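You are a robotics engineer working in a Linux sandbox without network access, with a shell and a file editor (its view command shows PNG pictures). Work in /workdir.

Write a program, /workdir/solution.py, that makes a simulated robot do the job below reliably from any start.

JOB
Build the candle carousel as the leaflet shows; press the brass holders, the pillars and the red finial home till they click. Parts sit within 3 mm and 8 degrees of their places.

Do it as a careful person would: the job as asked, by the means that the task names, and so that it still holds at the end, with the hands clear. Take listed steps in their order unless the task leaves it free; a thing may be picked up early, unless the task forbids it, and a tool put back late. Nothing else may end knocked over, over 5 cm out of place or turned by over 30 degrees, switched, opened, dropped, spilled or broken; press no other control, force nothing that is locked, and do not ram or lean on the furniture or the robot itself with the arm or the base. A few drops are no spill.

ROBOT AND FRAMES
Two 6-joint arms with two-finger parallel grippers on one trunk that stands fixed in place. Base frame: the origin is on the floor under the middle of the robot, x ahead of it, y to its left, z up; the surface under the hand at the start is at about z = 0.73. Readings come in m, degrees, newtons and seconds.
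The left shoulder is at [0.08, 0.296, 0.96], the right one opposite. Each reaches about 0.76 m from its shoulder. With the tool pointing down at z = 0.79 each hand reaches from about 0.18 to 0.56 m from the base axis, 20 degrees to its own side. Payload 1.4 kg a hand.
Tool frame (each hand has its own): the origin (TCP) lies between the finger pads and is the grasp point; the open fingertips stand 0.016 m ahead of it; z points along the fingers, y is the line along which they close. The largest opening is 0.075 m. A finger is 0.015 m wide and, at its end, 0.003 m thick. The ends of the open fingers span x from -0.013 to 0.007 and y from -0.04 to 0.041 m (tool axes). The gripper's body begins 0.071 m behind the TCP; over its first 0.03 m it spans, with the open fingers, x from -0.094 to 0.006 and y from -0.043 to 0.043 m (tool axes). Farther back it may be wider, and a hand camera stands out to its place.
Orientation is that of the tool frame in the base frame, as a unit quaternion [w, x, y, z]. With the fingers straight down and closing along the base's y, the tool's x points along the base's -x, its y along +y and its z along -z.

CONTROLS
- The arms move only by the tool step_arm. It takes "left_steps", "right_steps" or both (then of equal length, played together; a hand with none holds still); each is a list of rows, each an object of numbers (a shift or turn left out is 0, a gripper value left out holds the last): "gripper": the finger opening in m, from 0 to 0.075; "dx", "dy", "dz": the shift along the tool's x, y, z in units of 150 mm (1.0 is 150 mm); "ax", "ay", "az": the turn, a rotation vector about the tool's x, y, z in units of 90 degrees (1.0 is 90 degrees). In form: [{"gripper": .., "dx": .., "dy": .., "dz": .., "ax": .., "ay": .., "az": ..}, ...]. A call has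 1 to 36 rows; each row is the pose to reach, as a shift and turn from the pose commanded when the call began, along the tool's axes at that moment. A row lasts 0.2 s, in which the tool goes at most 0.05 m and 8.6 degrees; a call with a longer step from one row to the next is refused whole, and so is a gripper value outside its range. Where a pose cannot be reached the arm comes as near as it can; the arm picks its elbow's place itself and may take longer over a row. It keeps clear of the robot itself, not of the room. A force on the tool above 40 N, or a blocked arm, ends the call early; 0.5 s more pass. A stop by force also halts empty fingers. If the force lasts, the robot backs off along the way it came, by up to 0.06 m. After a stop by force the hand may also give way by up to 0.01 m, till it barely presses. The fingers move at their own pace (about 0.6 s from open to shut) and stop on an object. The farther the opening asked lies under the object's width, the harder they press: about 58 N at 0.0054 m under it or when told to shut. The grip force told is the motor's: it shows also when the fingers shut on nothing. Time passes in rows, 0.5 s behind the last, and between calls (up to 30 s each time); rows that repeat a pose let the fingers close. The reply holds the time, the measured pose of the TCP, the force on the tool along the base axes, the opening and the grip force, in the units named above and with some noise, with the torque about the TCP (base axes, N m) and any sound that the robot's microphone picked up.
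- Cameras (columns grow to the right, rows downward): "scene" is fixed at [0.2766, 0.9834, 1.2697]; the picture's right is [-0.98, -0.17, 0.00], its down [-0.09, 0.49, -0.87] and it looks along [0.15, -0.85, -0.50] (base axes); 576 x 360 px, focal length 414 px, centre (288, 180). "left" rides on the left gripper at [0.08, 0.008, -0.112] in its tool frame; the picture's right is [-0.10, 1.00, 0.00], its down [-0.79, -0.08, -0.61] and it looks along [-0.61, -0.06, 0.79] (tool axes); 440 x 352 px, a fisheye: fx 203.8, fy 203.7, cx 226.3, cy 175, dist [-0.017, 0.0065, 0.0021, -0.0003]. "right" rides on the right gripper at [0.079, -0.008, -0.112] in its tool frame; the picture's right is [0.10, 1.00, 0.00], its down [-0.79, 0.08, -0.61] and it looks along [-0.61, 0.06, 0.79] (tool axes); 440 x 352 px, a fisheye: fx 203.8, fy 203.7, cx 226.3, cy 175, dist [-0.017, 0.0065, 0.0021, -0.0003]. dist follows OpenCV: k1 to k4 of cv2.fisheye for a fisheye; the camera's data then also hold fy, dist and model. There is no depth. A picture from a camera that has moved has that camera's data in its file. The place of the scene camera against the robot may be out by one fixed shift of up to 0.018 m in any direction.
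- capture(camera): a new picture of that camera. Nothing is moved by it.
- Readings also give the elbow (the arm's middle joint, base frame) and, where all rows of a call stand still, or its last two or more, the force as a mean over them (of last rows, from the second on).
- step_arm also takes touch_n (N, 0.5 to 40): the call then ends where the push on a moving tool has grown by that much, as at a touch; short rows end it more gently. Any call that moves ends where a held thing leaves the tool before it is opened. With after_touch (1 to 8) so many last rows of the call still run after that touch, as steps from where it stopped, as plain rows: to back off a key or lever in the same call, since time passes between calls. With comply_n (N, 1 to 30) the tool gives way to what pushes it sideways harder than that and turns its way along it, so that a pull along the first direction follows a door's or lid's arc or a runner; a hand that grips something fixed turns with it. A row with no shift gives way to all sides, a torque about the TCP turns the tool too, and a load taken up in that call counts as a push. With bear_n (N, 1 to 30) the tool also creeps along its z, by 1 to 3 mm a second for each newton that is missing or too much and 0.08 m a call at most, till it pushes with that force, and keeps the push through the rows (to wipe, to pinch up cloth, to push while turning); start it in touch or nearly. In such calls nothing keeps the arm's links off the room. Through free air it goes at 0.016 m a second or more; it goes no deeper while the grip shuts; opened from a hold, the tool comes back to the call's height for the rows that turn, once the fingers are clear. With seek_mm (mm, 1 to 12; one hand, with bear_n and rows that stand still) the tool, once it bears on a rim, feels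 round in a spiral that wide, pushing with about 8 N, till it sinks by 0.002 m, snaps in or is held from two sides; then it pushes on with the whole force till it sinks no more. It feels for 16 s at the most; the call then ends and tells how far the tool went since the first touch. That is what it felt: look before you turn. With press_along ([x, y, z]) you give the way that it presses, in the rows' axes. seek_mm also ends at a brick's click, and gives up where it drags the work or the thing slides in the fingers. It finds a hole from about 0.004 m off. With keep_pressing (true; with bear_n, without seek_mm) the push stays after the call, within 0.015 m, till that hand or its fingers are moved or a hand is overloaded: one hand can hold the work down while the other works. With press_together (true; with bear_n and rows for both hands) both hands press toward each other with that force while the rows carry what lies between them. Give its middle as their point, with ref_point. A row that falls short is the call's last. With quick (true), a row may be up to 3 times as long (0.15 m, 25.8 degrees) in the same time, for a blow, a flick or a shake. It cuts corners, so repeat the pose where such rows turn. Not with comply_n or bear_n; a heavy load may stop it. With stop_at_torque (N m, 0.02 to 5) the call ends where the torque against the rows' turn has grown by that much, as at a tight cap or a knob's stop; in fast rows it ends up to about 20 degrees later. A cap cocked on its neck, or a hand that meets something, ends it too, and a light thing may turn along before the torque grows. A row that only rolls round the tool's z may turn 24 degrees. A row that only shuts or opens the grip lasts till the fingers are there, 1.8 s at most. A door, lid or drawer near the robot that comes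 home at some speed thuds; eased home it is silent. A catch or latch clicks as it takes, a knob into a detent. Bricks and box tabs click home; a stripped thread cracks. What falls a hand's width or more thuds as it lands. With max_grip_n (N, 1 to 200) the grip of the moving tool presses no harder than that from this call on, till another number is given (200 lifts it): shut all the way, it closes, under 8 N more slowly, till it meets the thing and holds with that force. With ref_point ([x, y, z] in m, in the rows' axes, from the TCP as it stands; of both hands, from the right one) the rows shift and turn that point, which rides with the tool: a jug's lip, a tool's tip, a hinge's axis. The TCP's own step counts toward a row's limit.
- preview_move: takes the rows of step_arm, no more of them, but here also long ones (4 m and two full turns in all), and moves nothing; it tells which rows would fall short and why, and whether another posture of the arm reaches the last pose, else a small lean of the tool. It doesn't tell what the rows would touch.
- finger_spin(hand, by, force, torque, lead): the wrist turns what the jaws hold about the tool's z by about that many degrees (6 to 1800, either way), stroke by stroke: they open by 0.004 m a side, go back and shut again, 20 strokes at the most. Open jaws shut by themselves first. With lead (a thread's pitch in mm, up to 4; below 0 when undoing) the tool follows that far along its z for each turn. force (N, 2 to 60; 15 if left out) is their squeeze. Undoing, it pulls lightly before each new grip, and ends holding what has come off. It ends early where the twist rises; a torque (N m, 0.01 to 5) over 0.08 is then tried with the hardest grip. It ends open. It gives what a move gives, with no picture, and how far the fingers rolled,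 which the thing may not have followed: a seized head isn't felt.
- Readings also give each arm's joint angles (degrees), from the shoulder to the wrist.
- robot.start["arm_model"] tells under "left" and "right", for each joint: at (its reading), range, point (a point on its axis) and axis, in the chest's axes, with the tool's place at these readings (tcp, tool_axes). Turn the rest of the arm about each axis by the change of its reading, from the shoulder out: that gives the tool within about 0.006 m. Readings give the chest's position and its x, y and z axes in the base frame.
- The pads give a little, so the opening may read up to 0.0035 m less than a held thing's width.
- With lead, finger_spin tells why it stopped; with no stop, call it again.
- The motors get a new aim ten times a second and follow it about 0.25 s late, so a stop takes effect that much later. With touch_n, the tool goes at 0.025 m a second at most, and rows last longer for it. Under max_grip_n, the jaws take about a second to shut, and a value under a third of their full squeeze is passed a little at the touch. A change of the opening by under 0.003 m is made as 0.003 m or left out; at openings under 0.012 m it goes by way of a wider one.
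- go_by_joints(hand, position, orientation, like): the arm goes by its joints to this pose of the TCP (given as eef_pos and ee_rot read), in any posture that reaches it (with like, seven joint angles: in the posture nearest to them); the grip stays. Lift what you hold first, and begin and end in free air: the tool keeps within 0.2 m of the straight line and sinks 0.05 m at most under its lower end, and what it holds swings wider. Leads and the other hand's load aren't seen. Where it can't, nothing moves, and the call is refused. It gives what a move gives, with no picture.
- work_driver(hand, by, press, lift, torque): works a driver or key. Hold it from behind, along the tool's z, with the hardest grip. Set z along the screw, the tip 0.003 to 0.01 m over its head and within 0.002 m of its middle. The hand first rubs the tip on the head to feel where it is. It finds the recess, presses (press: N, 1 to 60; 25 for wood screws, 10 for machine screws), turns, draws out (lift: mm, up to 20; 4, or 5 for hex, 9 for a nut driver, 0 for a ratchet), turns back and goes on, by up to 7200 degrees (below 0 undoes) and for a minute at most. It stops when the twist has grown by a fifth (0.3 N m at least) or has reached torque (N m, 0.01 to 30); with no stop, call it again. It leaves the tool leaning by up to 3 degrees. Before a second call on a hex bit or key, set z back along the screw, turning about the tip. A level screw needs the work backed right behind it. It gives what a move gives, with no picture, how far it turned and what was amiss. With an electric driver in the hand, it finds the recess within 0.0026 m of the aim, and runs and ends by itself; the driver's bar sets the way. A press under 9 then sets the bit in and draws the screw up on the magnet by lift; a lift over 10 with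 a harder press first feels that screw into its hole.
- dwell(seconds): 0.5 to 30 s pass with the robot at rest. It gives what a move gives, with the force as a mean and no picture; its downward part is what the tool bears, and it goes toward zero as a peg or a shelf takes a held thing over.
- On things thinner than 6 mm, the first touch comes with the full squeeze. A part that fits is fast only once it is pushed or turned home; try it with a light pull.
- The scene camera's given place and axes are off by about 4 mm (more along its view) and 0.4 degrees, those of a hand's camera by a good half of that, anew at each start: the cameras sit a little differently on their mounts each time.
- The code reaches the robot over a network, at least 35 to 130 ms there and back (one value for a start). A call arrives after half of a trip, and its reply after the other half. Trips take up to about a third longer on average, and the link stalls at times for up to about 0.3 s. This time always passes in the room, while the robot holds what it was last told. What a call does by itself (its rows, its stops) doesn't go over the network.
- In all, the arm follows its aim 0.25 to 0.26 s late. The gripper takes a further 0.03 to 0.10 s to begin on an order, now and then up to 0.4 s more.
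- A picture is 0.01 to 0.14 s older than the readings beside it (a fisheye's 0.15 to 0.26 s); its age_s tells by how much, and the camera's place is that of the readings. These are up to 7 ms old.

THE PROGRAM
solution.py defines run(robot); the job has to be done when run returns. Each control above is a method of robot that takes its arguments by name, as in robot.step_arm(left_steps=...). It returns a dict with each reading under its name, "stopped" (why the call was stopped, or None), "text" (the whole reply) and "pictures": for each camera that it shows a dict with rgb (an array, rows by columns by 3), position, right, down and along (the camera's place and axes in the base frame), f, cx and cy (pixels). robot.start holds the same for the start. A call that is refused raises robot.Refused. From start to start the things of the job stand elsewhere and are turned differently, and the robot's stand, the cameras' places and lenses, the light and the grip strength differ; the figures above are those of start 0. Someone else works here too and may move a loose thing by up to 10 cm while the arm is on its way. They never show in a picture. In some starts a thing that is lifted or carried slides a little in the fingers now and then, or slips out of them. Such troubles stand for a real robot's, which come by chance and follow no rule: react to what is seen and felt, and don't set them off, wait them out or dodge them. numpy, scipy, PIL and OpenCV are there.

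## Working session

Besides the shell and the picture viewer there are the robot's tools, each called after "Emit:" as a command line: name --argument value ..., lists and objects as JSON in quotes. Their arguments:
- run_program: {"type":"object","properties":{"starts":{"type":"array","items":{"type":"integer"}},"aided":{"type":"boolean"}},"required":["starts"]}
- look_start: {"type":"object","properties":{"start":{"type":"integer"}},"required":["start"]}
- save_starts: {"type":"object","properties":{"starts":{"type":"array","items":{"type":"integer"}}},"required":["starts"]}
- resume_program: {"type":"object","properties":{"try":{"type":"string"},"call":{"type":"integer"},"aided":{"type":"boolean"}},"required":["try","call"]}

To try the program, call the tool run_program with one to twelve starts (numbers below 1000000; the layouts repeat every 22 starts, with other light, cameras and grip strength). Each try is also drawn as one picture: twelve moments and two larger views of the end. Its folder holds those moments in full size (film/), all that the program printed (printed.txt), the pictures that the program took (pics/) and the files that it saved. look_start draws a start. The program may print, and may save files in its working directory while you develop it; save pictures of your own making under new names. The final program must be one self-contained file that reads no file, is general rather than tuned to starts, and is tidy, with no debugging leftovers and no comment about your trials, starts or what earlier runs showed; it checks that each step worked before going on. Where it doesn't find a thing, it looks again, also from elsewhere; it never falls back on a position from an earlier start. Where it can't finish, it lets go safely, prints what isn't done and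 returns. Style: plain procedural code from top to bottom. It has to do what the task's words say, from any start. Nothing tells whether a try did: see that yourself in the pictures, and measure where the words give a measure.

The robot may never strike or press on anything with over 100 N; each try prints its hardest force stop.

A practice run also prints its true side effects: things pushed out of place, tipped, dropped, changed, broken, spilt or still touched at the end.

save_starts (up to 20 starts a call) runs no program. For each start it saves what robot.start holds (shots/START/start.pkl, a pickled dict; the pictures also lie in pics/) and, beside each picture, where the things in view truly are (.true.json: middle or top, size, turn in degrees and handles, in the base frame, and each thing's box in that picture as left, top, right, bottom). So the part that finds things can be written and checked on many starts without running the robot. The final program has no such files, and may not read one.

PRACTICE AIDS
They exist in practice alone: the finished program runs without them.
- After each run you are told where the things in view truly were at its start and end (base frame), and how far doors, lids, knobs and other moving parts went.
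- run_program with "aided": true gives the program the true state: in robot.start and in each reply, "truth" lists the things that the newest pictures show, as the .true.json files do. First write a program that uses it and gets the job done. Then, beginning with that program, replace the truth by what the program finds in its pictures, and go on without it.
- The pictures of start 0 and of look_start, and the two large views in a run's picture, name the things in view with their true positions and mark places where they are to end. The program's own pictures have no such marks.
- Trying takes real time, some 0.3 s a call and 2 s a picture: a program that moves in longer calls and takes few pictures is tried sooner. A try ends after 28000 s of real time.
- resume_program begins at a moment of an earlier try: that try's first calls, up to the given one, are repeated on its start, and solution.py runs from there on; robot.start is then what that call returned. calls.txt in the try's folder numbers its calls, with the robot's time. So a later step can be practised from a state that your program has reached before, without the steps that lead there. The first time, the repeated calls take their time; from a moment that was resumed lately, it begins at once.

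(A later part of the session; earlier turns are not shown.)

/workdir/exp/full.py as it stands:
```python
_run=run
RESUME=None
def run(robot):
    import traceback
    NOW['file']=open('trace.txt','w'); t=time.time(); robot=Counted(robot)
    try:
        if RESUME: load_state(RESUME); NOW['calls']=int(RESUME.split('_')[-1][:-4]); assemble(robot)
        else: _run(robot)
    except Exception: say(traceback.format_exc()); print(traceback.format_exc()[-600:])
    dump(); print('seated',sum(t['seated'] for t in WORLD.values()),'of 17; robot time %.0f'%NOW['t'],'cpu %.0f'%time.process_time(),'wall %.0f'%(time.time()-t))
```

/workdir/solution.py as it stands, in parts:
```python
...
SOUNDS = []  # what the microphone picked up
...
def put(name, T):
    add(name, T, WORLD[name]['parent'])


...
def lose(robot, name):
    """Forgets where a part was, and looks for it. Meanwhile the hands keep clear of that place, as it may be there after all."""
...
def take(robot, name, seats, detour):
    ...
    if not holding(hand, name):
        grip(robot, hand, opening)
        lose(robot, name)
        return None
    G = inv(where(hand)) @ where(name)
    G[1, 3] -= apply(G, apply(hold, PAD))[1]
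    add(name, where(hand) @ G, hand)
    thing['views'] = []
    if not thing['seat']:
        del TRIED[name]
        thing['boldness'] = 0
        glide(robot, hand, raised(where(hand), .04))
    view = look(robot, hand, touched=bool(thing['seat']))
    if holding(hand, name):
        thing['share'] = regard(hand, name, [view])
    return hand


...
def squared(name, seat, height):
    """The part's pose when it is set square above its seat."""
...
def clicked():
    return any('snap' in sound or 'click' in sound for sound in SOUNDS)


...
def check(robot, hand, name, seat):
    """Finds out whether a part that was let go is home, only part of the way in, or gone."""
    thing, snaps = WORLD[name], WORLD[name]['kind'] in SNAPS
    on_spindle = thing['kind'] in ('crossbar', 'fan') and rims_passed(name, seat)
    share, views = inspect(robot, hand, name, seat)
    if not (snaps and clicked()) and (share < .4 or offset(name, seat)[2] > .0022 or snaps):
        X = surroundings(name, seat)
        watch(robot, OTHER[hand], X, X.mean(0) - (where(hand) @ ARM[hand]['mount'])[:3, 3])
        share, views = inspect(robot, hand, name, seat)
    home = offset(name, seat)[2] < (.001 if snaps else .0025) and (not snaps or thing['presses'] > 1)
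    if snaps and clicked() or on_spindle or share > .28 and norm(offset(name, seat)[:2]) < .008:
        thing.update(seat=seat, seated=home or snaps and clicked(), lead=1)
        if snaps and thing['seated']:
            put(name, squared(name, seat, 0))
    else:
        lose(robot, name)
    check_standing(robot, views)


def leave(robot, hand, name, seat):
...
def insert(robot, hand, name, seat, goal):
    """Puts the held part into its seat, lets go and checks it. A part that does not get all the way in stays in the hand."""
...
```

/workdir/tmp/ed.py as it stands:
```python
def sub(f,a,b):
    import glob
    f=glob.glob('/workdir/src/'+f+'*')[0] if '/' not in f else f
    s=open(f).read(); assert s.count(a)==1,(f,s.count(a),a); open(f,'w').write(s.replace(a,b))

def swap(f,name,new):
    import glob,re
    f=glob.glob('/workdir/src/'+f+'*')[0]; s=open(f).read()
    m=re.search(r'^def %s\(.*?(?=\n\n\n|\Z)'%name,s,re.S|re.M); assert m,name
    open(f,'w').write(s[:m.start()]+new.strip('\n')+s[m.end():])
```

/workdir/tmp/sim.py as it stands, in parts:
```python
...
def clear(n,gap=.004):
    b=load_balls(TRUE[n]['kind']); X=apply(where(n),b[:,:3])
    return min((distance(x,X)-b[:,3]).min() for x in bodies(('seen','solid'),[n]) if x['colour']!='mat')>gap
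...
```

View /workdir/tmp/a.png

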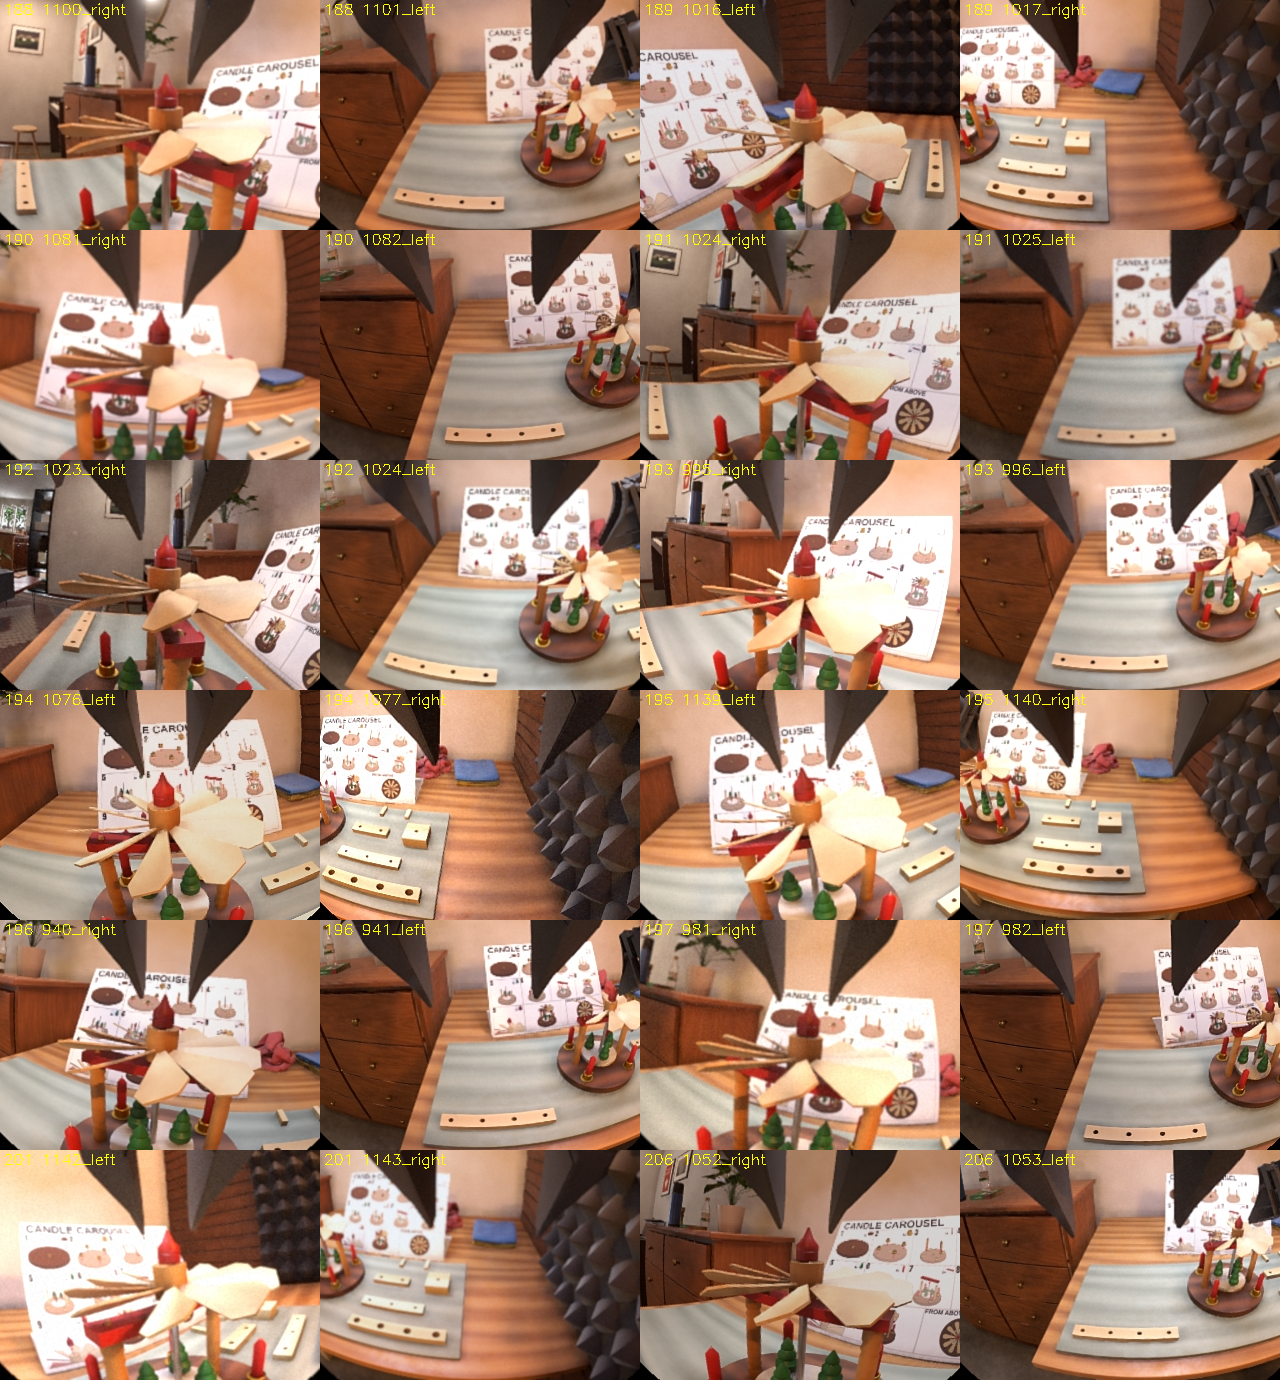

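```bash
cd /workdir; sed -n 76,128p runs/032_start122/trace.txt | tr -s ' ' | cut -c1-150; for r in 031_start93 032_start115 033_start132 033_start135 034_start172 034_start168; do echo "== $r"; n=$(grep -n "SEATED? \(holder\|finial\).*click False" runs/$r/trace.txt | head -1 | cut -d: -f1); sed -n "$((n-9)),$((n+26))p" runs/$r/trace.txt | grep -v "audit\|== call\|examine" | tr -s ' ' | cut -c1-120 | awk '{print} /click True/{exit}'; done
```

```text
 314/39 HOLDER holder 3 [-61. -61. 12.] cost 1.2
 314/39 plan holder 3 [-117. 233. 2.] t42 h11 cost 1.2 left lean 35/-0 at [-2. -1. 26.]
 321/40 examine holder 3 4 lead 0.16 t43:0.59+0.55 t43:0.58+0.55 t105:0.46+0.49 t43:0.43+0.45
 328/41 at holder 3 share 0.59 cover 0.68 [ 0.1 -0.3 -0.2 -0.5 0.2 0.4] miss [-0.89 -1.51 -2.77]
 336/42 examine holder 3 1 lead 1.07 t48:0.75+0.64 t47:0.74+0.63 t47:0.70+0.62 t44:0.55+0.61
 336/42 held holder 3 opening 21.0 share 0.76 moved [-0.7 -0.2 0.4 -0.1 5.8 0.4] lean 41/0 at [-6. -2. 27.]
 336/42 carry holder 3 cost 1.6 to seat
 351/43 look left fit 0.65 innov [ 0.2 -1. 0.2 -0.2 0.2 -0.3] base [ 1. -0.3 0.2]
 351/44 look right fit 0.43 innov [ 0.1 -0. -3.6 0.1 -0.1 0.2] base [ 0.6 -1.3 0.1]
 351/44 examine holder 3 2 lead 0.86 t2:0.60+0.51 t2:0.60+0.51 t2:0.56+0.51 t5:0.40+0.53
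 351/44 measure 0.56 off [-3.7 3.4 32.3] tilt [ 2.1 -0.3] F [-0. -1. 0.] TT 
 357/46 measure 0.58 off [-1.3 1. 14. ] tilt [0.6 0.1] F [0. 1. 1.] TT 
 366/46 aimed [-0.7 0.4] from 6.7
 372/46 pushed 4 N reads [-1.6 0.7 6.8] F [-3. 2. 9.]
 373/48 measure 0.60 off [-1.3 0.1 8.2] tilt [1.2 0.6] F [-0. 0. -1.] TT 
 378/48 pushed 8 N reads [-3.6 0.1 4.6] F [-2. 0. 13.]
 379/50 look right fit 0.45 innov [ 0.2 0.2 -0.4 -0. 0.1 -0. ] base [ 0.7 -0.9 0.2]
 379/50 measure 0.54 off [-2.1 0.1 8.3] tilt [1.6 0.4] F [ 1. -0. -0.] TT 
 383/52 measure 0.55 off [-1.7 2.2 13.4] tilt [ 0.4 -0.8] F [ 2. -2. -1.] TT 
 389/52 aimed [-0.4 0.8] from 5.0
 394/52 pushed 4 N reads [-1.7 1.5 5.6] F [-4. 3. 9.]
 395/54 look right fit 0.45 innov [ 0.4 0.3 -0.4 -0.1 0.1 -0.1] base [ 0.8 -1.3 0.1]
 395/54 measure 0.52 off [-1.1 0.8 8.5] tilt [0.5 0.1] F [-0. 1. -1.] TT 
 400/54 pushed 8 N reads [-3.9 0.4 5.4] F [-2. 1. 11.]
 401/56 look right fit 0.44 innov [ 0.4 0.1 -0.2 -0.1 0. 0. ] base [ 0.7 -1.1 0.1]
 401/56 measure 0.55 off [-1.7 1.1 8.6] tilt [ 0.4 -0.4] F [-0. 0. -1.] TT 
 405/58 measure 0.57 off [-0.4 0.5 14.1] tilt [ 0.3 -0.2] F [-1. -0. -1.] TT 
 410/58 aimed [-0.4 -1.7] from 5.4
 416/58 pushed 4 N reads [-1.2 -0.2 3.3] F [-1. 0. 5.]
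 417/60 measure 0.54 off [-1.1 -0.8 5.5] tilt [-1.4 0.5] F [-0. -0. -1.] TT 
 427/60 pushed 9 N reads [-2.9 -0.2 0.9] F [-4. 2. 15.]
 431/60 pushed 15 N reads [-4.8 0.6 -0.8] F [-3. -0. 20.]
 435/60 pushed 21 N reads [-8.5 2.7 -7.2] F [-3. 2. 26.]
 438/60 pushed 27 N reads [-10.3 2.7 -9.2] F [-1. -0. 30.]
 444/62 SEATED? holder 3 click False share 0.61 0.63 off [-0.5 0. 4.2] tilt [-1.6 -2.7]
 453/64 SEATED? holder 3 click False share 0.50 0.50 off [-0.7 0.3 4.1] tilt [-2.5 -2.4]
 453/64 == call 264 holder
 453/64 HOLDER holder 3 [-61. -61. 12.] cost 0.3
 453/64 plan holder 3 [-61. -62. 16.] t3 h-136 cost 0.3 left lean 0/-0 at [-0. -0. 27.]
 470/65 examine holder 3 1 lead 0.84 t4:0.63+0.42
 475/66 at holder 3 share 0.65 cover 0.49 [ 0.6 -0.1 -0.1 0.7 -2.3 -0.1] miss [-0.13 -0.62 -0.88]
 478/67 examine holder 3 1 lead 0.82 t8:0.69+0.26 t7:0.67+0.26 t9:0.65+0.26 t7:0.58+0.25
 478/67 held holder 3 opening 20.8 share 0.68 moved [-0.7 0. 3.5 -0.2 3.6 -0. ] lean 5/-2 at [-4. 0. 32.]
 486/69 examine holder 3 2 lead 0.77 t8:0.63+0.28 t7:0.54+0.30 t7:0.52+0.30 t10:0.47+0.24
 486/69 measure 0.55 off [-1.1 -2. 3.7] tilt [-6.4 -4.3] F [ 1. -0. -0.] TT 
 497/69 pushed 9 N reads [-2.2 -2.5 1. ] F [-2. 1. 12.]
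 500/69 pushed 15 N reads [-2.2 -2.1 -1. ] F [-1. 0. 19.]
 504/69 pushed 21 N reads [-2.3 -0.8 -2.2] F [-1. 1. 26.]
 508/69 pushed 27 N reads [-6.4 0.8 -8.7] F [ 0. -1. 30.]
 511/69 pushed 32 N reads [ -5.6 2.9 -14.6] F [ 1. -2. 34.]
 517/71 SEATED? holder 3 click False share 0.75 off [-0.9 -1.4 1.7] tilt [-1.2 -2.4]
 523/73 SEATED? holder 3 click False share 0.69 off [-1.4 -1.1 0.8] tilt [-1.3 -1.9]
 523/73 == call 305 pillar
== 031_start93
 430/49 measure 0.64 off [-6.9 1.3 29.1] tilt [ 4.1 -1.2] F [ 0. -1. 2.] TT 
 437/51 measure 0.60 off [-1.5 -0. 13.4] tilt [-0. 0.1] F [ 0. -1. 2.] TT 
 446/51 aimed [-0.7 -0.1] from 6.5
 451/51 pushed 4 N reads [-0.9 0. 4.9] F [-2. 1. 6.]
 452/53 measure 0.51 off [ 0.1 -0.1 5.7] tilt [0.2 1.1] F [-0. -1. -2.] TT 
 463/53 pushed 9 N reads [-1.5 1.8 1.8] F [-2. 1. 11.]
 466/53 pushed 15 N reads [-2.6 4.5 -0.8] F [-2. 1. 20.]
 470/53 pushed 21 N reads [-6.9 7.6 -8.4] F [-5. 1. 27.]
 474/53 pushed 27 N reads [-7.7 8.4 -9.7] F [-2. 0. 31.]
 480/55 SEATED? holder 3 click False share 0.65 0.68 off [2.4 1.5 3.4] tilt [ 0.6 -3. ]
 489/57 SEATED? holder 3 click False share 0.56 0.52 off [-0.7 -0.5 3.8] tilt [-1.4 -2. ]
 489/57 HOLDER holder 3 [-61. 61. 12.] cost 0.5
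 489/57 plan holder 3 [-62. 60. 15.] t2 h-123 cost 0.5 left lean 14/0 at [-0. 1. 27.]
 509/59 at holder 3 share 0.56 cover 0.47 [ 0.5 0. -0.3 0.4 -1.3 -0. ] miss [-0.93 -0.71 -1.69]
 514/60 held holder 3 opening 20.6 share 0.60 moved [-2.5 -0.1 0.8 -0.2 -5.2 0. ] lean 8/-1 at [-1. 0. 28.]
 521/62 look right fit 0.65 innov [ 0.3 -0.2 -0.1 0.2 0.2 -0.1] base [ 0.5 -0.9 0.2]
 521/62 measure 0.54 off [ 1.7 -1. 2.8] tilt [-7.7 -0.5] F [0. 0. 1.] TT 
 532/62 pushed 9 N reads [ 0.7 0.6 -0.3] F [-3. 2. 14.]
 536/62 !! left None ['heard: snap'] F [-1.9 0.8 19.4]
 536/62 pushed 15 N reads [ 0.8 0.8 -4.8] F [-2. 1. 19.]
 540/64 SEATED? holder 3 click True share 0.66 off [-0.1 -0.5 -0.3] tilt [-1.4 -0.8]
== 032_start115
 392/46 measure 0.63 off [-6.9 -0.7 30.4] tilt [3.7 0.2] F [-1. 0. 1.] TT 
 398/48 measure 0.63 off [-3. 1.4 13.4] tilt [ 0.5 -0.5] F [0. 0. 0.] TT 
 403/48 aimed [-0.4 0.4] from 5.7
 408/48 pushed 4 N reads [-0.4 0.2 4.9] F [-2. 1. 6.]
 410/50 measure 0.54 off [ 0.6 -0.9 6. ] tilt [-0.8 -0.9] F [ 1. 1. -2.] TT 
 419/50 pushed 9 N reads [-0.9 1. 1.3] F [-4. 2. 14.]
 423/50 pushed 15 N reads [-2.1 3.4 -0.7] F [-3. -0. 20.]
 426/50 pushed 21 N reads [-6.3 6.7 -8.9] F [-4. 2. 26.]
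 430/50 pushed 27 N reads [ -7.2 7.2 -10.3] F [-2. 0. 30.]
 435/52 SEATED? holder 3 click False share 0.65 0.68 off [1.7 0.4 2.3] tilt [-3.3 -4.8]
 444/54 SEATED? holder 3 click False share 0.52 0.54 off [1.1 0.4 2.3] tilt [-4.1 -5.4]
 444/54 HOLDER holder 3 [-61. 61. 12.] cost 0.5
 444/54 plan holder 3 [-61. 62. 14.] t7 h-127 cost 0.5 left lean 14/-0 at [-0. 1. 27.]
 464/56 at holder 3 share 0.76 cover 0.25 [ 0.5 -0.9 0. -0.2 -1.4 -0.2] miss [-0.48 1. -0.81]
 468/57 look left fit 0.75 innov [-1.6 -0.8 -0.7 0. -0. 0.1] base [-1.1 0.1 -0.3]
 468/57 held holder 3 opening 20.1 share 0.77 moved [-0.2 0.1 -0.1 -1.1 -0.3 0.3] lean 13/-2 at [-1. 0. 28.]
 475/59 look right fit 0.53 innov [ 0.5 -1.8 -0.8 0.1 0. -0.2] base [ 1.8 -0. 0.1]
 475/59 measure 0.63 off [ 1.1 -0.6 2.7] tilt [-7.6 -4.3] F [ 2. -2. 0.] TT 
 486/59 pushed 9 N reads [-0.3 0.2 -0. ] F [-1. 0. 14.]
 489/59 pushed 15 N reads [-0.7 1.5 -3.2] F [-1. 0. 18.]
 493/59 pushed 21 N reads [-3.1 2.5 -6.7] F [-2. 0. 27.]
 496/59 !! left None ['heard: snap'] F [ 2.2 -0.6 31.7]
 496/59 pushed 27 N reads [ -5.9 2.8 -11.8] F [ 2. -1. 32.]
 501/61 SEATED? holder 3 click True share 0.77 off [-0.9 -0.6 0.4] tilt [-2.1 -1.9]
== 033_start132
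 460/56 measure 0.60 off [ 4.7 5.1 28.9] tilt [-0.6 1.8] F [ 0. -1. 1.] TT 
 464/58 measure 0.59 off [ 2.5 -0.3 14.8] tilt [-0.9 -0.3] F [-1. 1. 1.] TT 
 467/58 aimed [-0.6 0.2] from 6.4
 472/58 pushed 4 N reads [-3.3 2.9 -0. ] F [-0. 1. 6.]
 473/60 measure 0.58 off [-2.8 2.2 0.9] tilt [ 1.2 -0.8] F [ 0. -1. -1.] TT 
 485/60 pushed 9 N reads [-3.7 3.2 -1.8] F [-2. 2. 14.]
 489/60 pushed 15 N reads [-5.2 2.5 -2.8] F [-2. 2. 20.]
 492/60 pushed 21 N reads [-6.2 1.8 -3.7] F [-1. 2. 27.]
 496/60 pushed 27 N reads [-10.9 2.7 -9.2] F [-2. 2. 29.]
 501/62 SEATED? holder 3 click False share 0.51 off [-3.1 0.6 0.9] tilt [-3.3 0.8]
 510/64 look right fit 0.67 innov [ 4.6 -1.7 -1.8 -0.2 -0.1 -0.3] base [0.7 0. 0.1]
 510/64 SEATED? holder 3 click False share 0.54 off [-4.3 -0.2 5.4] tilt [-5.2 -0.5]
 510/64 HOLDER holder 3 [-61. -61. 12.] cost 0.3
 510/64 plan holder 3 [-66. -61. 17.] t5 h-174 cost 0.3 left lean -0/0 at [-0. 0. 27.]
 526/66 at holder 3 share 0.65 cover 0.44 [-0.4 -0.4 0.1 -0.7 1.3 -0.1] miss [-0.14 0.8 0.06]
 529/67 held holder 3 opening 20.3 share 0.61 moved [-1.2 -1. 1.8 1.2 2.4 0. ] lean 4/2 at [-2. 0. 29.]
 537/69 measure 0.54 off [-5.2 -2.1 9.1] tilt [-3.2 0.8] F [ 1. 0. -0.] TT 
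 544/71 measure 0.54 off [ 2. -0.8 15. ] tilt [-1.4 -0.4] F [-4. 3. 1.] TT 
 549/71 aimed [-0.4 0.1] from 5.1
 554/71 pushed 4 N reads [-0.5 0.1 8.1] F [-2. 2. 9.]
 555/73 measure 0.50 off [-1.2 0.4 8. ] tilt [-0. -0.2] F [ 1. -0. -1.] TT 
 560/73 pushed 8 N reads [-2.3 0.9 5.7] F [-1. 1. 12.]
 561/75 measure 0.55 off [-2.4 1. 7.8] tilt [ 1. -0.6] F [ 2. 0. -2.] TT 
 564/77 measure 0.54 off [-0.3 -0.5 14. ] tilt [ 0.3 -0.1] F [ 3. -2. 0.] TT 
 571/77 aimed [-0.6 -0.7] from 3.2
 576/77 pushed 4 N reads [-1.2 -0.5 6.5] F [-1. 1. 8.]
 578/79 measure 0.57 off [-0.4 -0.8 7.8] tilt [1.1 0.2] F [ 1. -2. -1.] TT 
 582/79 pushed 8 N reads [-3. 0.1 5.3] F [-1. 1. 13.]
 584/81 measure 0.58 off [-2.7 0.5 7.7] tilt [1.8 0.3] F [ 1. -1. -1.] TT 
 587/83 measure 0.55 off [-0.1 -0.3 13.2] tilt [-0. -0.7] F [ 3. -0. -1.] TT 
 593/83 aimed [-0.8 -0.2] from 3.1
 598/83 pushed 4 N reads [-1.8 0.4 6. ] F [-2. 1. 7.]
== 033_start135
 352/39 measure 0.62 off [ 8.2 -0.5 36.1] tilt [ 2.9 -0.2] F [ 0. -1. 1.] TT 
 358/41 measure 0.59 off [-1.8 0.6 13.1] tilt [ 1.4 -0. ] F [ 1. -0. 0.] TT 
 368/41 aimed [-0.9 0.4] from 7.0
 373/41 pushed 4 N reads [-1.4 -0.1 4.3] F [-1. -0. 5.]
 374/43 measure 0.60 off [-0.2 0. 6.4] tilt [1.1 0.1] F [ 0. -1. 0.] TT 
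 388/43 pushed 9 N reads [-2.8 -1.1 -0.6] F [-2. 1. 10.]
 392/43 pushed 15 N reads [-4.7 -0. -4.1] F [-2. -0. 18.]
 395/43 pushed 21 N reads [-6.7 1.3 -9.1] F [-3. -1. 24.]
 399/43 pushed 27 N reads [-10.2 1.3 -15.3] F [-0. -1. 28.]
 405/45 SEATED? holder 0 click False share 0.58 0.57 off [ 0.2 -0.4 2.7] tilt [ 0.6 -0.5]
 415/47 SEATED? holder 0 click False share 0.51 0.49 off [-0.1 -0.3 2.2] tilt [-0.5 -1.4]
 415/47 HOLDER holder 0 [-61. 61. 12.] cost 0.3
 415/47 plan holder 0 [-61. 61. 14.] t1 h-110 cost 0.3 left lean 0/0 at [-0. -0. 27.]
 437/49 at holder 0 share 0.60 cover 0.53 [ 0.4 -0.3 -0.1 -0.7 -1.9 -0.1] miss [-0.36 1.13 -2. ]
 443/50 held holder 0 opening 20.7 share 0.62 moved [-3.1 -1. 3.7 1.5 0.8 0. ] lean 1/-1 at [-4. 0. 30.]
 453/52 measure 0.58 off [-2.2 -4.6 -3.3] tilt [-0.3 -2.1] F [-1. 0. 0.] TT 
 459/54 measure 0.50 off [-3.3 -4.5 3.1] tilt [1.3 1.1] F [ 4. -3. -5.] TT 
 468/54 aimed [ 1.2 -4.7] from -4.7
 472/54 pushed 4 N reads [-4.1 -5.6 -5.7] F [-0. -0. 5.]
 474/55 look left fit 0.71 innov [-0.8 -0.8 2.3 0. 0.6 0.2] base [-2. -0.7 0.5]
 474/56 measure 0.45 off [-2.1 -5.2 -1.1] tilt [0.9 1.9] F [-1. 0. -1.] TT 
 479/58 measure 0.49 off [-3.1 -4.6 5.1] tilt [0.1 1.7] F [ 5. -2. -4.] TT 
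 488/58 aimed [ 0.7 -4.5] from -3.0
 492/58 pushed 4 N reads [-4.3 -5.9 -4.4] F [-2. 0. 5.]
 493/59 look left fit 0.73 innov [-0.1 -0.3 2.6 0.3 0.7 0.1] base [-1.5 -0.3 0.8]
 493/60 measure 0.55 off [-1.3 -4.4 1.1] tilt [-0.1 1.2] F [-0. -1. -1.] TT 
 506/60 pushed 9 N reads [-2.8 -4.3 -4.6] F [-2. 0. 11.]
 509/60 pushed 15 N reads [-3.2 -3.7 -7.7] F [-3. 0. 18.]
 513/60 !! left None ['heard: snap'] F [-0.3 -0.6 22.4]
 513/60 pushed 21 N reads [ -3. -2.8 -13.3] F [-0. -1. 22.]
 518/62 SEATED? holder 0 click True share 0.60 off [-0.6 -0.9 0.9] tilt [-0.3 0.3]
== 034_start172
 548/78 measure 0.51 off [-2.6 2.2 32.4] tilt [-3.6 0.4] F [ 0. -1. 1.] TT 
 554/80 measure 0.47 off [-0.8 2.4 14.2] tilt [ 1. -1.3] F [-3. 2. -1.] TT 
 557/80 aimed [-0.5 0.4] from 6.0
 563/80 pushed 4 N reads [-2.5 1.5 4.4] F [-3. 1. 7.]
 564/82 measure 0.55 off [-2.3 0.8 4.6] tilt [ 1.9 -0.9] F [ 2. -1. -1.] TT 
 574/82 pushed 9 N reads [-4.1 1.9 2.2] F [-4. 2. 14.]
 577/82 pushed 15 N reads [-4.8 2.3 1.6] F [-0. 0. 21.]
 581/82 pushed 21 N reads [-7.2 2.9 -4.2] F [-2. 1. 28.]
 584/82 pushed 27 N reads [-9.9 4.2 -7.8] F [-2. 1. 32.]
 590/84 SEATED? holder 3 click False share 0.47 0.53 off [-3.1 -0.4 6. ] tilt [1.3 0.2]
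 597/86 look right fit 0.55 innov [ 0.4 -2. -1.6 0. -0.2 0.1] base [-0.4 -1. -0.1]
 597/86 SEATED? holder 3 click False share 0.45 0.54 off [-3.6 0.7 7.7] tilt [-0.3 1.4]
 597/86 HOLDER holder 3 [-61. -61. 12.] cost 0.3
 597/86 plan holder 3 [-66. -59. 19.] t1 h101 cost 0.3 left lean -0/0 at [ 0. 0. 27.]
 614/88 at holder 3 share 0.71 cover 0.54 [-0.6 -0.5 0.2 -1. 1.5 -0. ] miss [ 1.64 -0.21 -1.51]
 618/89 look left fit 0.62 innov [-1. -0.6 -1.1 -0.2 0.1 0.3] base [-0.2 0.4 1.1]
 618/89 held holder 3 opening 20.0 share 0.77 moved [-1.6 -0.6 3.4 0.8 1. 0. ] lean -0/1 at [-2. 0. 32.]
 625/91 look right fit 0.56 innov [ 0. -0.9 -2.3 0.1 0.1 0.2] base [ 0.3 -0.9 -0.2]
 625/91 measure 0.56 off [-8.4 0.6 8.4] tilt [2.2 3. ] F [ 1. -1. -0.] TT 
 631/93 measure 0.57 off [-1.3 1. 14. ] tilt [1.1 1.1] F [-2. 3. -0.] TT 
 636/93 aimed [-0.5 -0. ] from 5.7
 641/93 pushed 4 N reads [-1.4 0.3 6.8] F [-2. 1. 8.]
 642/95 measure 0.55 off [-1. 0.7 8. ] tilt [1.8 0.9] F [-0. 1. -0.] TT 
 647/95 pushed 8 N reads [-3.4 2. 5.7] F [-3. 1. 12.]
 648/97 look right fit 0.55 innov [ 0.2 0.5 -1. 0.1 0.1 -0.1] base [ 0.5 -1. -0. ]
 648/97 measure 0.56 off [-2.3 1.5 7.9] tilt [2.1 0.7] F [-1. 0. -0.] TT 
 652/99 measure 0.54 off [ 0.1 1.3 13.1] tilt [ 0. -0.2] F [ 3. -2. -1.] TT 
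 657/99 aimed [-0.7 -0.6] from 3.1
 662/99 pushed 4 N reads [-2.5 -0.4 3.7] F [-2. 0. 6.]
 663/101 look right fit 0.56 innov [ 0.4 0.6 -1. 0.2 0. -0.1] base [ 0.6 -0.9 0. ]
 663/101 measure 0.59 off [-1.3 -0.9 6. ] tilt [2.2 0.9] F [-1. 1. -3.] TT 
 673/101 pushed 9 N reads [-2.5 -1.1 2.4] F [-4. 2. 13.]
== 034_start168
1850/239 aimed [0.3 0.1] from 6.0
1855/239 pushed 4 N reads [-0.6 -1.1 3.1] F [-1. -1. 4.]
1856/241 measure 0.62 off [ 0.4 -1.2 5.4] tilt [-0.7 2.6] F [-0. -1. -1.] TT [0.4 0.1] 
1866/241 pushed 9 N reads [ 1.5 -1. -1.6] F [-2. -2. 10.]
1869/241 pushed 15 N reads [ 2.1 -0.4 -5.3] F [-2. -2. 18.]
1873/241 pushed 21 N reads [ 2.3 2.2 -15.8] F [-2. -2. 22.]
1877/241 !! right stopped in row 10 (right hand): the arm was blocked (hand on something outside); the commanded pose is
1879/241 pushed 27 N reads [ 2.4 -0.2 4.2] F [ 0. -0. 1.]
1885/242 look right fit 0.63 innov [ 2.2 -2.2 -0.6 0.1 0.3 0.2] base [ 0.9 -0.7 -0.1]
1885/243 SEATED? finial click False share 0.56 0.57 off [1. 0. 2.5] tilt [-2.3 2. ]
1893/244 look right fit 0.62 innov [ 1.2 -1. 0.1 0.1 0.1 0.1] base [ 1.2 -0.8 0.1]
1893/245 look left fit 0.65 innov [-0.3 1.3 0.5 0. -0.1 0.1] base [-1.4 1.8 -0.3]
1893/245 SEATED? finial click False share 0.62 0.63 off [0.7 0.5 2.5] tilt [-0.8 1.7]
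1893/245 FINIAL finial [ 0 0 177] cost 1.1
1893/245 plan finial [ -0. -3. 185.] t2 h-101 cost 1.1 right lean 35/-0 at [-2. 0. 17.]
1911/247 at finial share 0.89 cover 0.52 [ 0. -0.3 0.3 -0.2 -0.6 -0. ] miss [-0.29 0.74 -3.44]
1918/248 look right fit 0.58 innov [ 1.5 -2.6 -0.8 -0. 0.2 -0.1] base [ 1.5 -1.6 -0.1]
1918/248 held finial opening 18.2 share 0.86 moved [-1.4 -0.1 -0.6 0.2 0. -0.1] lean 35/1 at [-2. -0. 19.]
1925/249 look right fit 0.58 innov [ 0.6 -0.9 0. 0.1 0.1 0.1] base [ 0.5 -1. 0.1]
1925/250 look left fit 0.57 innov [ 0.8 0.8 0.3 0. -0. 0.2] base [-1.5 2.2 -0.1]
1925/250 measure 0.73 off [-0.2 -0.3 2.4] tilt [0.2 0.1] F [ 1. 0. -0.] TT [0. 0.2] 
1937/250 pushed 9 N reads [ 0.5 -1.9 -3.4] F [-2. -1. 10.]
1940/250 !! right None ['heard: snap'] F [-2.8 -3.1 15.7]
1940/250 pushed 15 N reads [ 1.2 -1.4 -7.7] F [-3. -3. 16.]
1946/251 look right fit 0.64 innov [-0.7 0.7 -0.3 -0.1 0.1 -0.1] base [-1.6 1.7 -0.2]
1946/252 SEATED? finial click True share 0.84 off [-0.3 0. 2.1] tilt [-0.1 0.6]
```

```bash
cd /workdir && cat build.py && grep -n "def load_state" -A14 exp/*.py src/* | head -40; grep -n "def checkpoint" -A14 exp/*.py src/* | head -30; ls runs/032_start122/*.pkl | head -30; grep -n "SOUNDS\|clicked\|presses" src/*
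```

```text
import glob,sys,re
src=''.join(open(f).read() for f in sorted(glob.glob('/workdir/src/*.py')))
dbg=open('/workdir/exp/debug.py').read()
open('/workdir/lib.py','w').write(src+dbg)
if sys.argv[1:]==['final']:
    out=''.join(l for l in src.splitlines(True) if not l.rstrip().endswith('#D')).replace(' as refusal:',':')
else: out=src+dbg+''.join(open(f).read() if f.endswith('.py') else f+'\n' if '=' in f else 'RESUME=%r\n'%glob.glob('/workdir/runs/%s*/state_%s.pkl'%tuple(f.split(':')))[0] for f in sys.argv[1:])
open('/workdir/solution.py','w').write(out.rstrip()+'\n')
exp/debug.py:48:def load_state(path):
exp/debug.py-49-    w,a,r=pickle.load(open(path,'rb')); WORLD.clear(); WORLD.update(w); ARM.update(a); RNG.bit_generator.state=r
exp/debug.py-50-    for t in WORLD.values():
exp/debug.py-51-        for v in t['views']:
exp/debug.py-52-            v['image']=v['image'].astype(np.float32); g=np.log(cv2.GaussianBlur(v['image'],(0,0),.6)+10); v['colours']=np.dstack([g[...,0]-g[...,1],g[...,1]-g[...,2],g.mean(2)])
exp/debug.py-53-class Counted:
exp/debug.py-54-    def __init__(s,r): s.r=r; s.start=r.start; s.Refused=r.Refused
exp/debug.py-55-    def __getattr__(s,k):
exp/debug.py-56-        def f(**kw):
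exp/debug.py-57-            NOW['calls']+=1; return getattr(s.r,k)(**kw)
exp/debug.py-58-        return f
exp/debug.py-59-NOW['calls']=0
exp/debug.py-60-
exp/debug.py-61-def audit(views):
exp/debug.py-62-    out=[]
exp/debug.py:44:def checkpoint(tag):
exp/debug.py-45-    if NOW['file']:
exp/debug.py-46-        w={n:dict(t,views=[{k:(x.astype(np.uint8) if k=='image' else x) for k,x in v.items() if k!='colours'} for v in t['views']]) for n,t in WORLD.items()}
exp/debug.py-47-        pickle.dump((w,ARM,RNG.bit_generator.state),open('state_%d.pkl'%NOW['calls'],'wb')); say('== call',NOW['calls'],tag)
exp/debug.py-48-def load_state(path):
exp/debug.py-49-    w,a,r=pickle.load(open(path,'rb')); WORLD.clear(); WORLD.update(w); ARM.update(a); RNG.bit_generator.state=r
exp/debug.py-50-    for t in WORLD.values():
exp/debug.py-51-        for v in t['views']:
exp/debug.py-52-            v['image']=v['image'].astype(np.float32); g=np.log(cv2.GaussianBlur(v['image'],(0,0),.6)+10); v['colours']=np.dstack([g[...,0]-g[...,1],g[...,1]-g[...,2],g.mean(2)])
exp/debug.py-53-class Counted:
exp/debug.py-54-    def __init__(s,r): s.r=r; s.start=r.start; s.Refused=r.Refused
exp/debug.py-55-    def __getattr__(s,k):
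exp/debug.py-56-        def f(**kw):
exp/debug.py-57-            NOW['calls']+=1; return getattr(s.r,k)(**kw)
exp/debug.py-58-        return f
runs/032_start122/log.pkl
runs/032_start122/moves.pkl
runs/032_start122/state_1061.pkl
runs/032_start122/state_1097.pkl
runs/032_start122/state_1132.pkl
runs/032_start122/state_122.pkl
runs/032_start122/state_175.pkl
runs/032_start122/state_264.pkl
runs/032_start122/state_30.pkl
runs/032_start122/state_305.pkl
runs/032_start122/state_355.pkl
runs/032_start122/state_425.pkl
runs/032_start122/state_492.pkl
runs/032_start122/state_546.pkl
runs/032_start122/state_601.pkl
runs/032_start122/state_652.pkl
runs/032_start122/state_677.pkl
runs/032_start122/state_714.pkl
runs/032_start122/state_76.pkl
runs/032_start122/state_769.pkl
runs/032_start122/state_815.pkl
runs/032_start122/state_865.pkl
runs/032_start122/state_911.pkl
runs/032_start122/state_971.pkl
src/10_math.py:20:SOUNDS = []  # what the microphone picked up
src/20_model.py:73:    thing = WORLD.setdefault(name, dict(kind=name.split()[0], views=[], lead=1, boldness=0, presses=0, share=1, roll=0, seat=None, seated=False))
src/50_arm.py:57:    SOUNDS.extend(line for line in reply['text'].splitlines() if line.startswith('heard'))
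src/85_handle.py:394:def clicked():
src/85_handle.py:395:    return any('snap' in sound or 'click' in sound for sound in SOUNDS)
src/85_handle.py:400:    WORLD[name]['presses'] += 1
src/85_handle.py:401:    for forces in ((2, 9), (6, 15), (10, 21), (14, 27), (18, 32))[:3 + WORLD[name]['presses']]:
src/85_handle.py:402:        if clicked() or not holding(hand, name) or not push(robot, hand, name, 0, .003, forces, 9):
src/85_handle.py:425:    say('  SEATED?', name, 'click', clicked(), 'share', *['%.2f' % r[0] for r in results], 'off', (offset(name, seat) * 1000).round(1), 'tilt', D((inv(seat_pose(seat)) @ where(name))[:2, 2]).round(1))  #D
src/85_handle.py:457:    if not (snaps and clicked()) and (share < .4 or offset(name, seat)[2] > .0022 or snaps):
src/85_handle.py:461:    home = offset(name, seat)[2] < (.001 if snaps else .0025) and (not snaps or thing['presses'] > 1)
src/85_handle.py:462:    if snaps and clicked() or on_spindle or share > .28 and norm(offset(name, seat)[:2]) < .008:
src/85_handle.py:463:        thing.update(seat=seat, seated=home or snaps and clicked(), lead=1)
src/85_handle.py:491:    SOUNDS.clear()
```

```bash
cd /workdir && cat > tmp/p16.py <<'E'
import sys; sys.path.insert(0,'/workdir/tmp')
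from ed import *
sub('85','''    """Finds out whether a part that was let go is home, only part of the way in, or gone."""''',
'''    """Finds out whether a part that was let go is home, only part of the way in, or gone. A part that should click is home when it has;
    one that sits flush but stays silent is taken and pressed again several times before it is left."""''')
sub('85',"thing['presses'] > 1)","thing['presses'] > 5)")
sub('85','''            put(name, squared(name, seat, 0))
    else:
        lose(robot, name)
    check_standing''','''            put(name, squared(name, seat, 0))
            if not clicked():
                print(f'Not done: {name} sits flush but did not click.')
    else:
        lose(robot, name)
    check_standing''')
sub('85','''    SOUNDS.clear()
''','''    if not thing['seat']:
        SOUNDS.clear()
''')
E
python tmp/p16.py && diff -r tmp/src_035 src; python build.py exp/full.py 032_start122:305 "STEPS={'holder':4}" "_ls=load_state" "load_state=lambda p:(_ls(p),WORLD['holder 3'].update(seated=False))" && tail -8 solution.py
```

```text
diff -r tmp/src_035/85_handle.py src/85_handle.py
453c453,454
<     """Finds out whether a part that was let go is home, only part of the way in, or gone."""
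---
>     """Finds out whether a part that was let go is home, only part of the way in, or gone. A part that should click is home when it has;
>     one that sits flush but stays silent is taken and pressed again several times before it is left."""
461c462
<     home = offset(name, seat)[2] < (.001 if snaps else .0025) and (not snaps or thing['presses'] > 1)
---
>     home = offset(name, seat)[2] < (.001 if snaps else .0025) and (not snaps or thing['presses'] > 5)
465a467,468
>             if not clicked():
>                 print(f'Not done: {name} sits flush but did not click.')
491c494,495
<     SOUNDS.clear()
---
>     if not thing['seat']:
>         SOUNDS.clear()
        if RESUME: load_state(RESUME); NOW['calls']=int(RESUME.split('_')[-1][:-4]); assemble(robot)
        else: _run(robot)
    except Exception: say(traceback.format_exc()); print(traceback.format_exc()[-600:])
    dump(); print('seated',sum(t['seated'] for t in WORLD.values()),'of 17; robot time %.0f'%NOW['t'],'cpu %.0f'%time.process_time(),'wall %.0f'%(time.time()-t))
RESUME='/workdir/runs/032_start122/state_305.pkl'
STEPS={'holder':4}
_ls=load_state
load_state=lambda p:(_ls(p),WORLD['holder 3'].update(seated=False))
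```

Emit:
resume_program --try "032_start122" --call 305

```text
start 122: the program ran to its end; ended at 525 s after 0 calls; force stops 0; side effects: none; picture: runs/037_start122/film.png
truly, at the start (base frame, m): carousel base middle [0.525, 0.17, 0.757], turned -90.0 degrees; small candle middle [0.38, 0.0, 0.774], turned -90.0 degrees; small candle middle [0.38, -0.06, 0.774], turned -90.0 degrees; small candle middle [0.38, -0.12, 0.774], turned -90.0 degrees; small candle middle [0.38, -0.18, 0.774], turned -90.0 degrees; white turntable middle [0.554, -0.286, 0.812], turned 123.0 degrees; wooden fir middle [0.384, 0.119, 0.772], turned 9.0 degrees; wooden fir middle [0.54, -0.109, 0.772], turned -4.0 degrees; wooden fir middle [0.458, -0.15, 0.772], turned 3.0 degrees; red crossbar middle [0.643, -0.07, 0.759], turned -90.0 degrees; fan wheel middle [0.56, 0.44, 0.757], turned -90.0 degrees; turned pillar middle [0.55, 0.005, 0.815], turned -90.0 degrees; turned pillar middle [0.55, -0.06, 0.815], turned -90.0 degrees; brass candle holder middle [0.453, 0.568, 0.756], turned 108.0 degrees; brass candle holder middle [0.323, 0.503, 0.743], turned -85.0 degrees; brass candle holder middle [0.418, 0.404, 0.755], turned 56.0 degrees
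truly, at the end (base frame, m): carousel base middle [0.525, 0.17, 0.757], turned -90.0 degrees; small candle middle [0.38, 0.0, 0.774], turned -90.0 degrees; small candle middle [0.38, -0.06, 0.774], turned -90.0 degrees; small candle middle [0.38, -0.12, 0.774], turned -90.0 degrees; small candle middle [0.38, -0.18, 0.774], turned -90.0 degrees; white turntable middle [0.554, -0.286, 0.812], turned 123.0 degrees; wooden fir middle [0.384, 0.119, 0.772], turned 9.0 degrees; wooden fir middle [0.54, -0.109, 0.772], turned -4.0 degrees; wooden fir middle [0.458, -0.15, 0.772], turned 3.0 degrees; red crossbar middle [0.643, -0.07, 0.759], turned -90.0 degrees; fan wheel middle [0.56, 0.44, 0.757], turned -90.0 degrees; turned pillar middle [0.55, 0.005, 0.815], turned -90.0 degrees; turned pillar middle [0.55, -0.06, 0.815], turned -90.0 degrees; brass candle holder middle [0.586, 0.231, 0.767], turned 67.0 degrees; brass candle holder middle [0.464, 0.231, 0.768], turned -49.0 degrees; brass candle holder middle [0.463, 0.107, 0.769], turned 29.0 degrees
T[:, :3, 3] - where(hand)[:3, 3]).min() < .02 or any(go(robot, hand, place, WIDE) for place in T)
                                                                 ~~~^^^^^^^^^^^^^^^^^^^^^^^^^^^^^^^^^^^^^^^^^^^^^
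  File "solution.py", line 1186, in <genexpr>
    return norm(T[:, :3, 3] - where(hand)[:3, 3]).min() < .02 or any(go(robot, hand, place, WIDE) for place in T)
                                                                     ~~^^^^^^^^^^^^^^^^^^^^^^^^^^
  File "solution.py", line 1020, in go
    if ARM[hand]['jolts'] > 1 and laden(hand):
       ~~~~~~~~~^^^^^^^^^
KeyError: 'jolts'

seated 3 of 17; robot time 0 cpu 2 wall 1
```

```bash
cd /workdir && ls && ls runs | tail -30 && cat build.py && grep -n "presses\|did not click\|SOUNDS" src/*.py
```

```text
__pycache__
build.py
dev
exp
lib.py
pics
runs
shots
solution.py
src
start0
tmp
034_start168
034_start170
034_start171
034_start172
034_start175
035_start176
035_start177
035_start178
035_start179
035_start180
035_start181
035_start182
035_start183
035_start184
035_start185
035_start186
035_start187
036_start188
036_start189
036_start190
036_start191
036_start192
036_start193
036_start194
036_start195
036_start196
036_start197
036_start201
036_start206
037_start122
import glob,sys,re
src=''.join(open(f).read() for f in sorted(glob.glob('/workdir/src/*.py')))
dbg=open('/workdir/exp/debug.py').read()
open('/workdir/lib.py','w').write(src+dbg)
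if sys.argv[1:]==['final']:
    out=''.join(l for l in src.splitlines(True) if not l.rstrip().endswith('#D')).replace(' as refusal:',':')
else: out=src+dbg+''.join(open(f).read() if f.endswith('.py') else f+'\n' if '=' in f else 'RESUME=%r\n'%glob.glob('/workdir/runs/%s*/state_%s.pkl'%tuple(f.split(':')))[0] for f in sys.argv[1:])
open('/workdir/solution.py','w').write(out.rstrip()+'\n')
src/10_math.py:20:SOUNDS = []  # what the microphone picked up
src/20_model.py:73:    thing = WORLD.setdefault(name, dict(kind=name.split()[0], views=[], lead=1, boldness=0, presses=0, share=1, roll=0, seat=None, seated=False))
src/50_arm.py:57:    SOUNDS.extend(line for line in reply['text'].splitlines() if line.startswith('heard'))
src/85_handle.py:395:    return any('snap' in sound or 'click' in sound for sound in SOUNDS)
src/85_handle.py:400:    WORLD[name]['presses'] += 1
src/85_handle.py:401:    for forces in ((2, 9), (6, 15), (10, 21), (14, 27), (18, 32))[:3 + WORLD[name]['presses']]:
src/85_handle.py:462:    home = offset(name, seat)[2] < (.001 if snaps else .0025) and (not snaps or thing['presses'] > 5)
src/85_handle.py:468:                print(f'Not done: {name} sits flush but did not click.')
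src/85_handle.py:495:        SOUNDS.clear()
```

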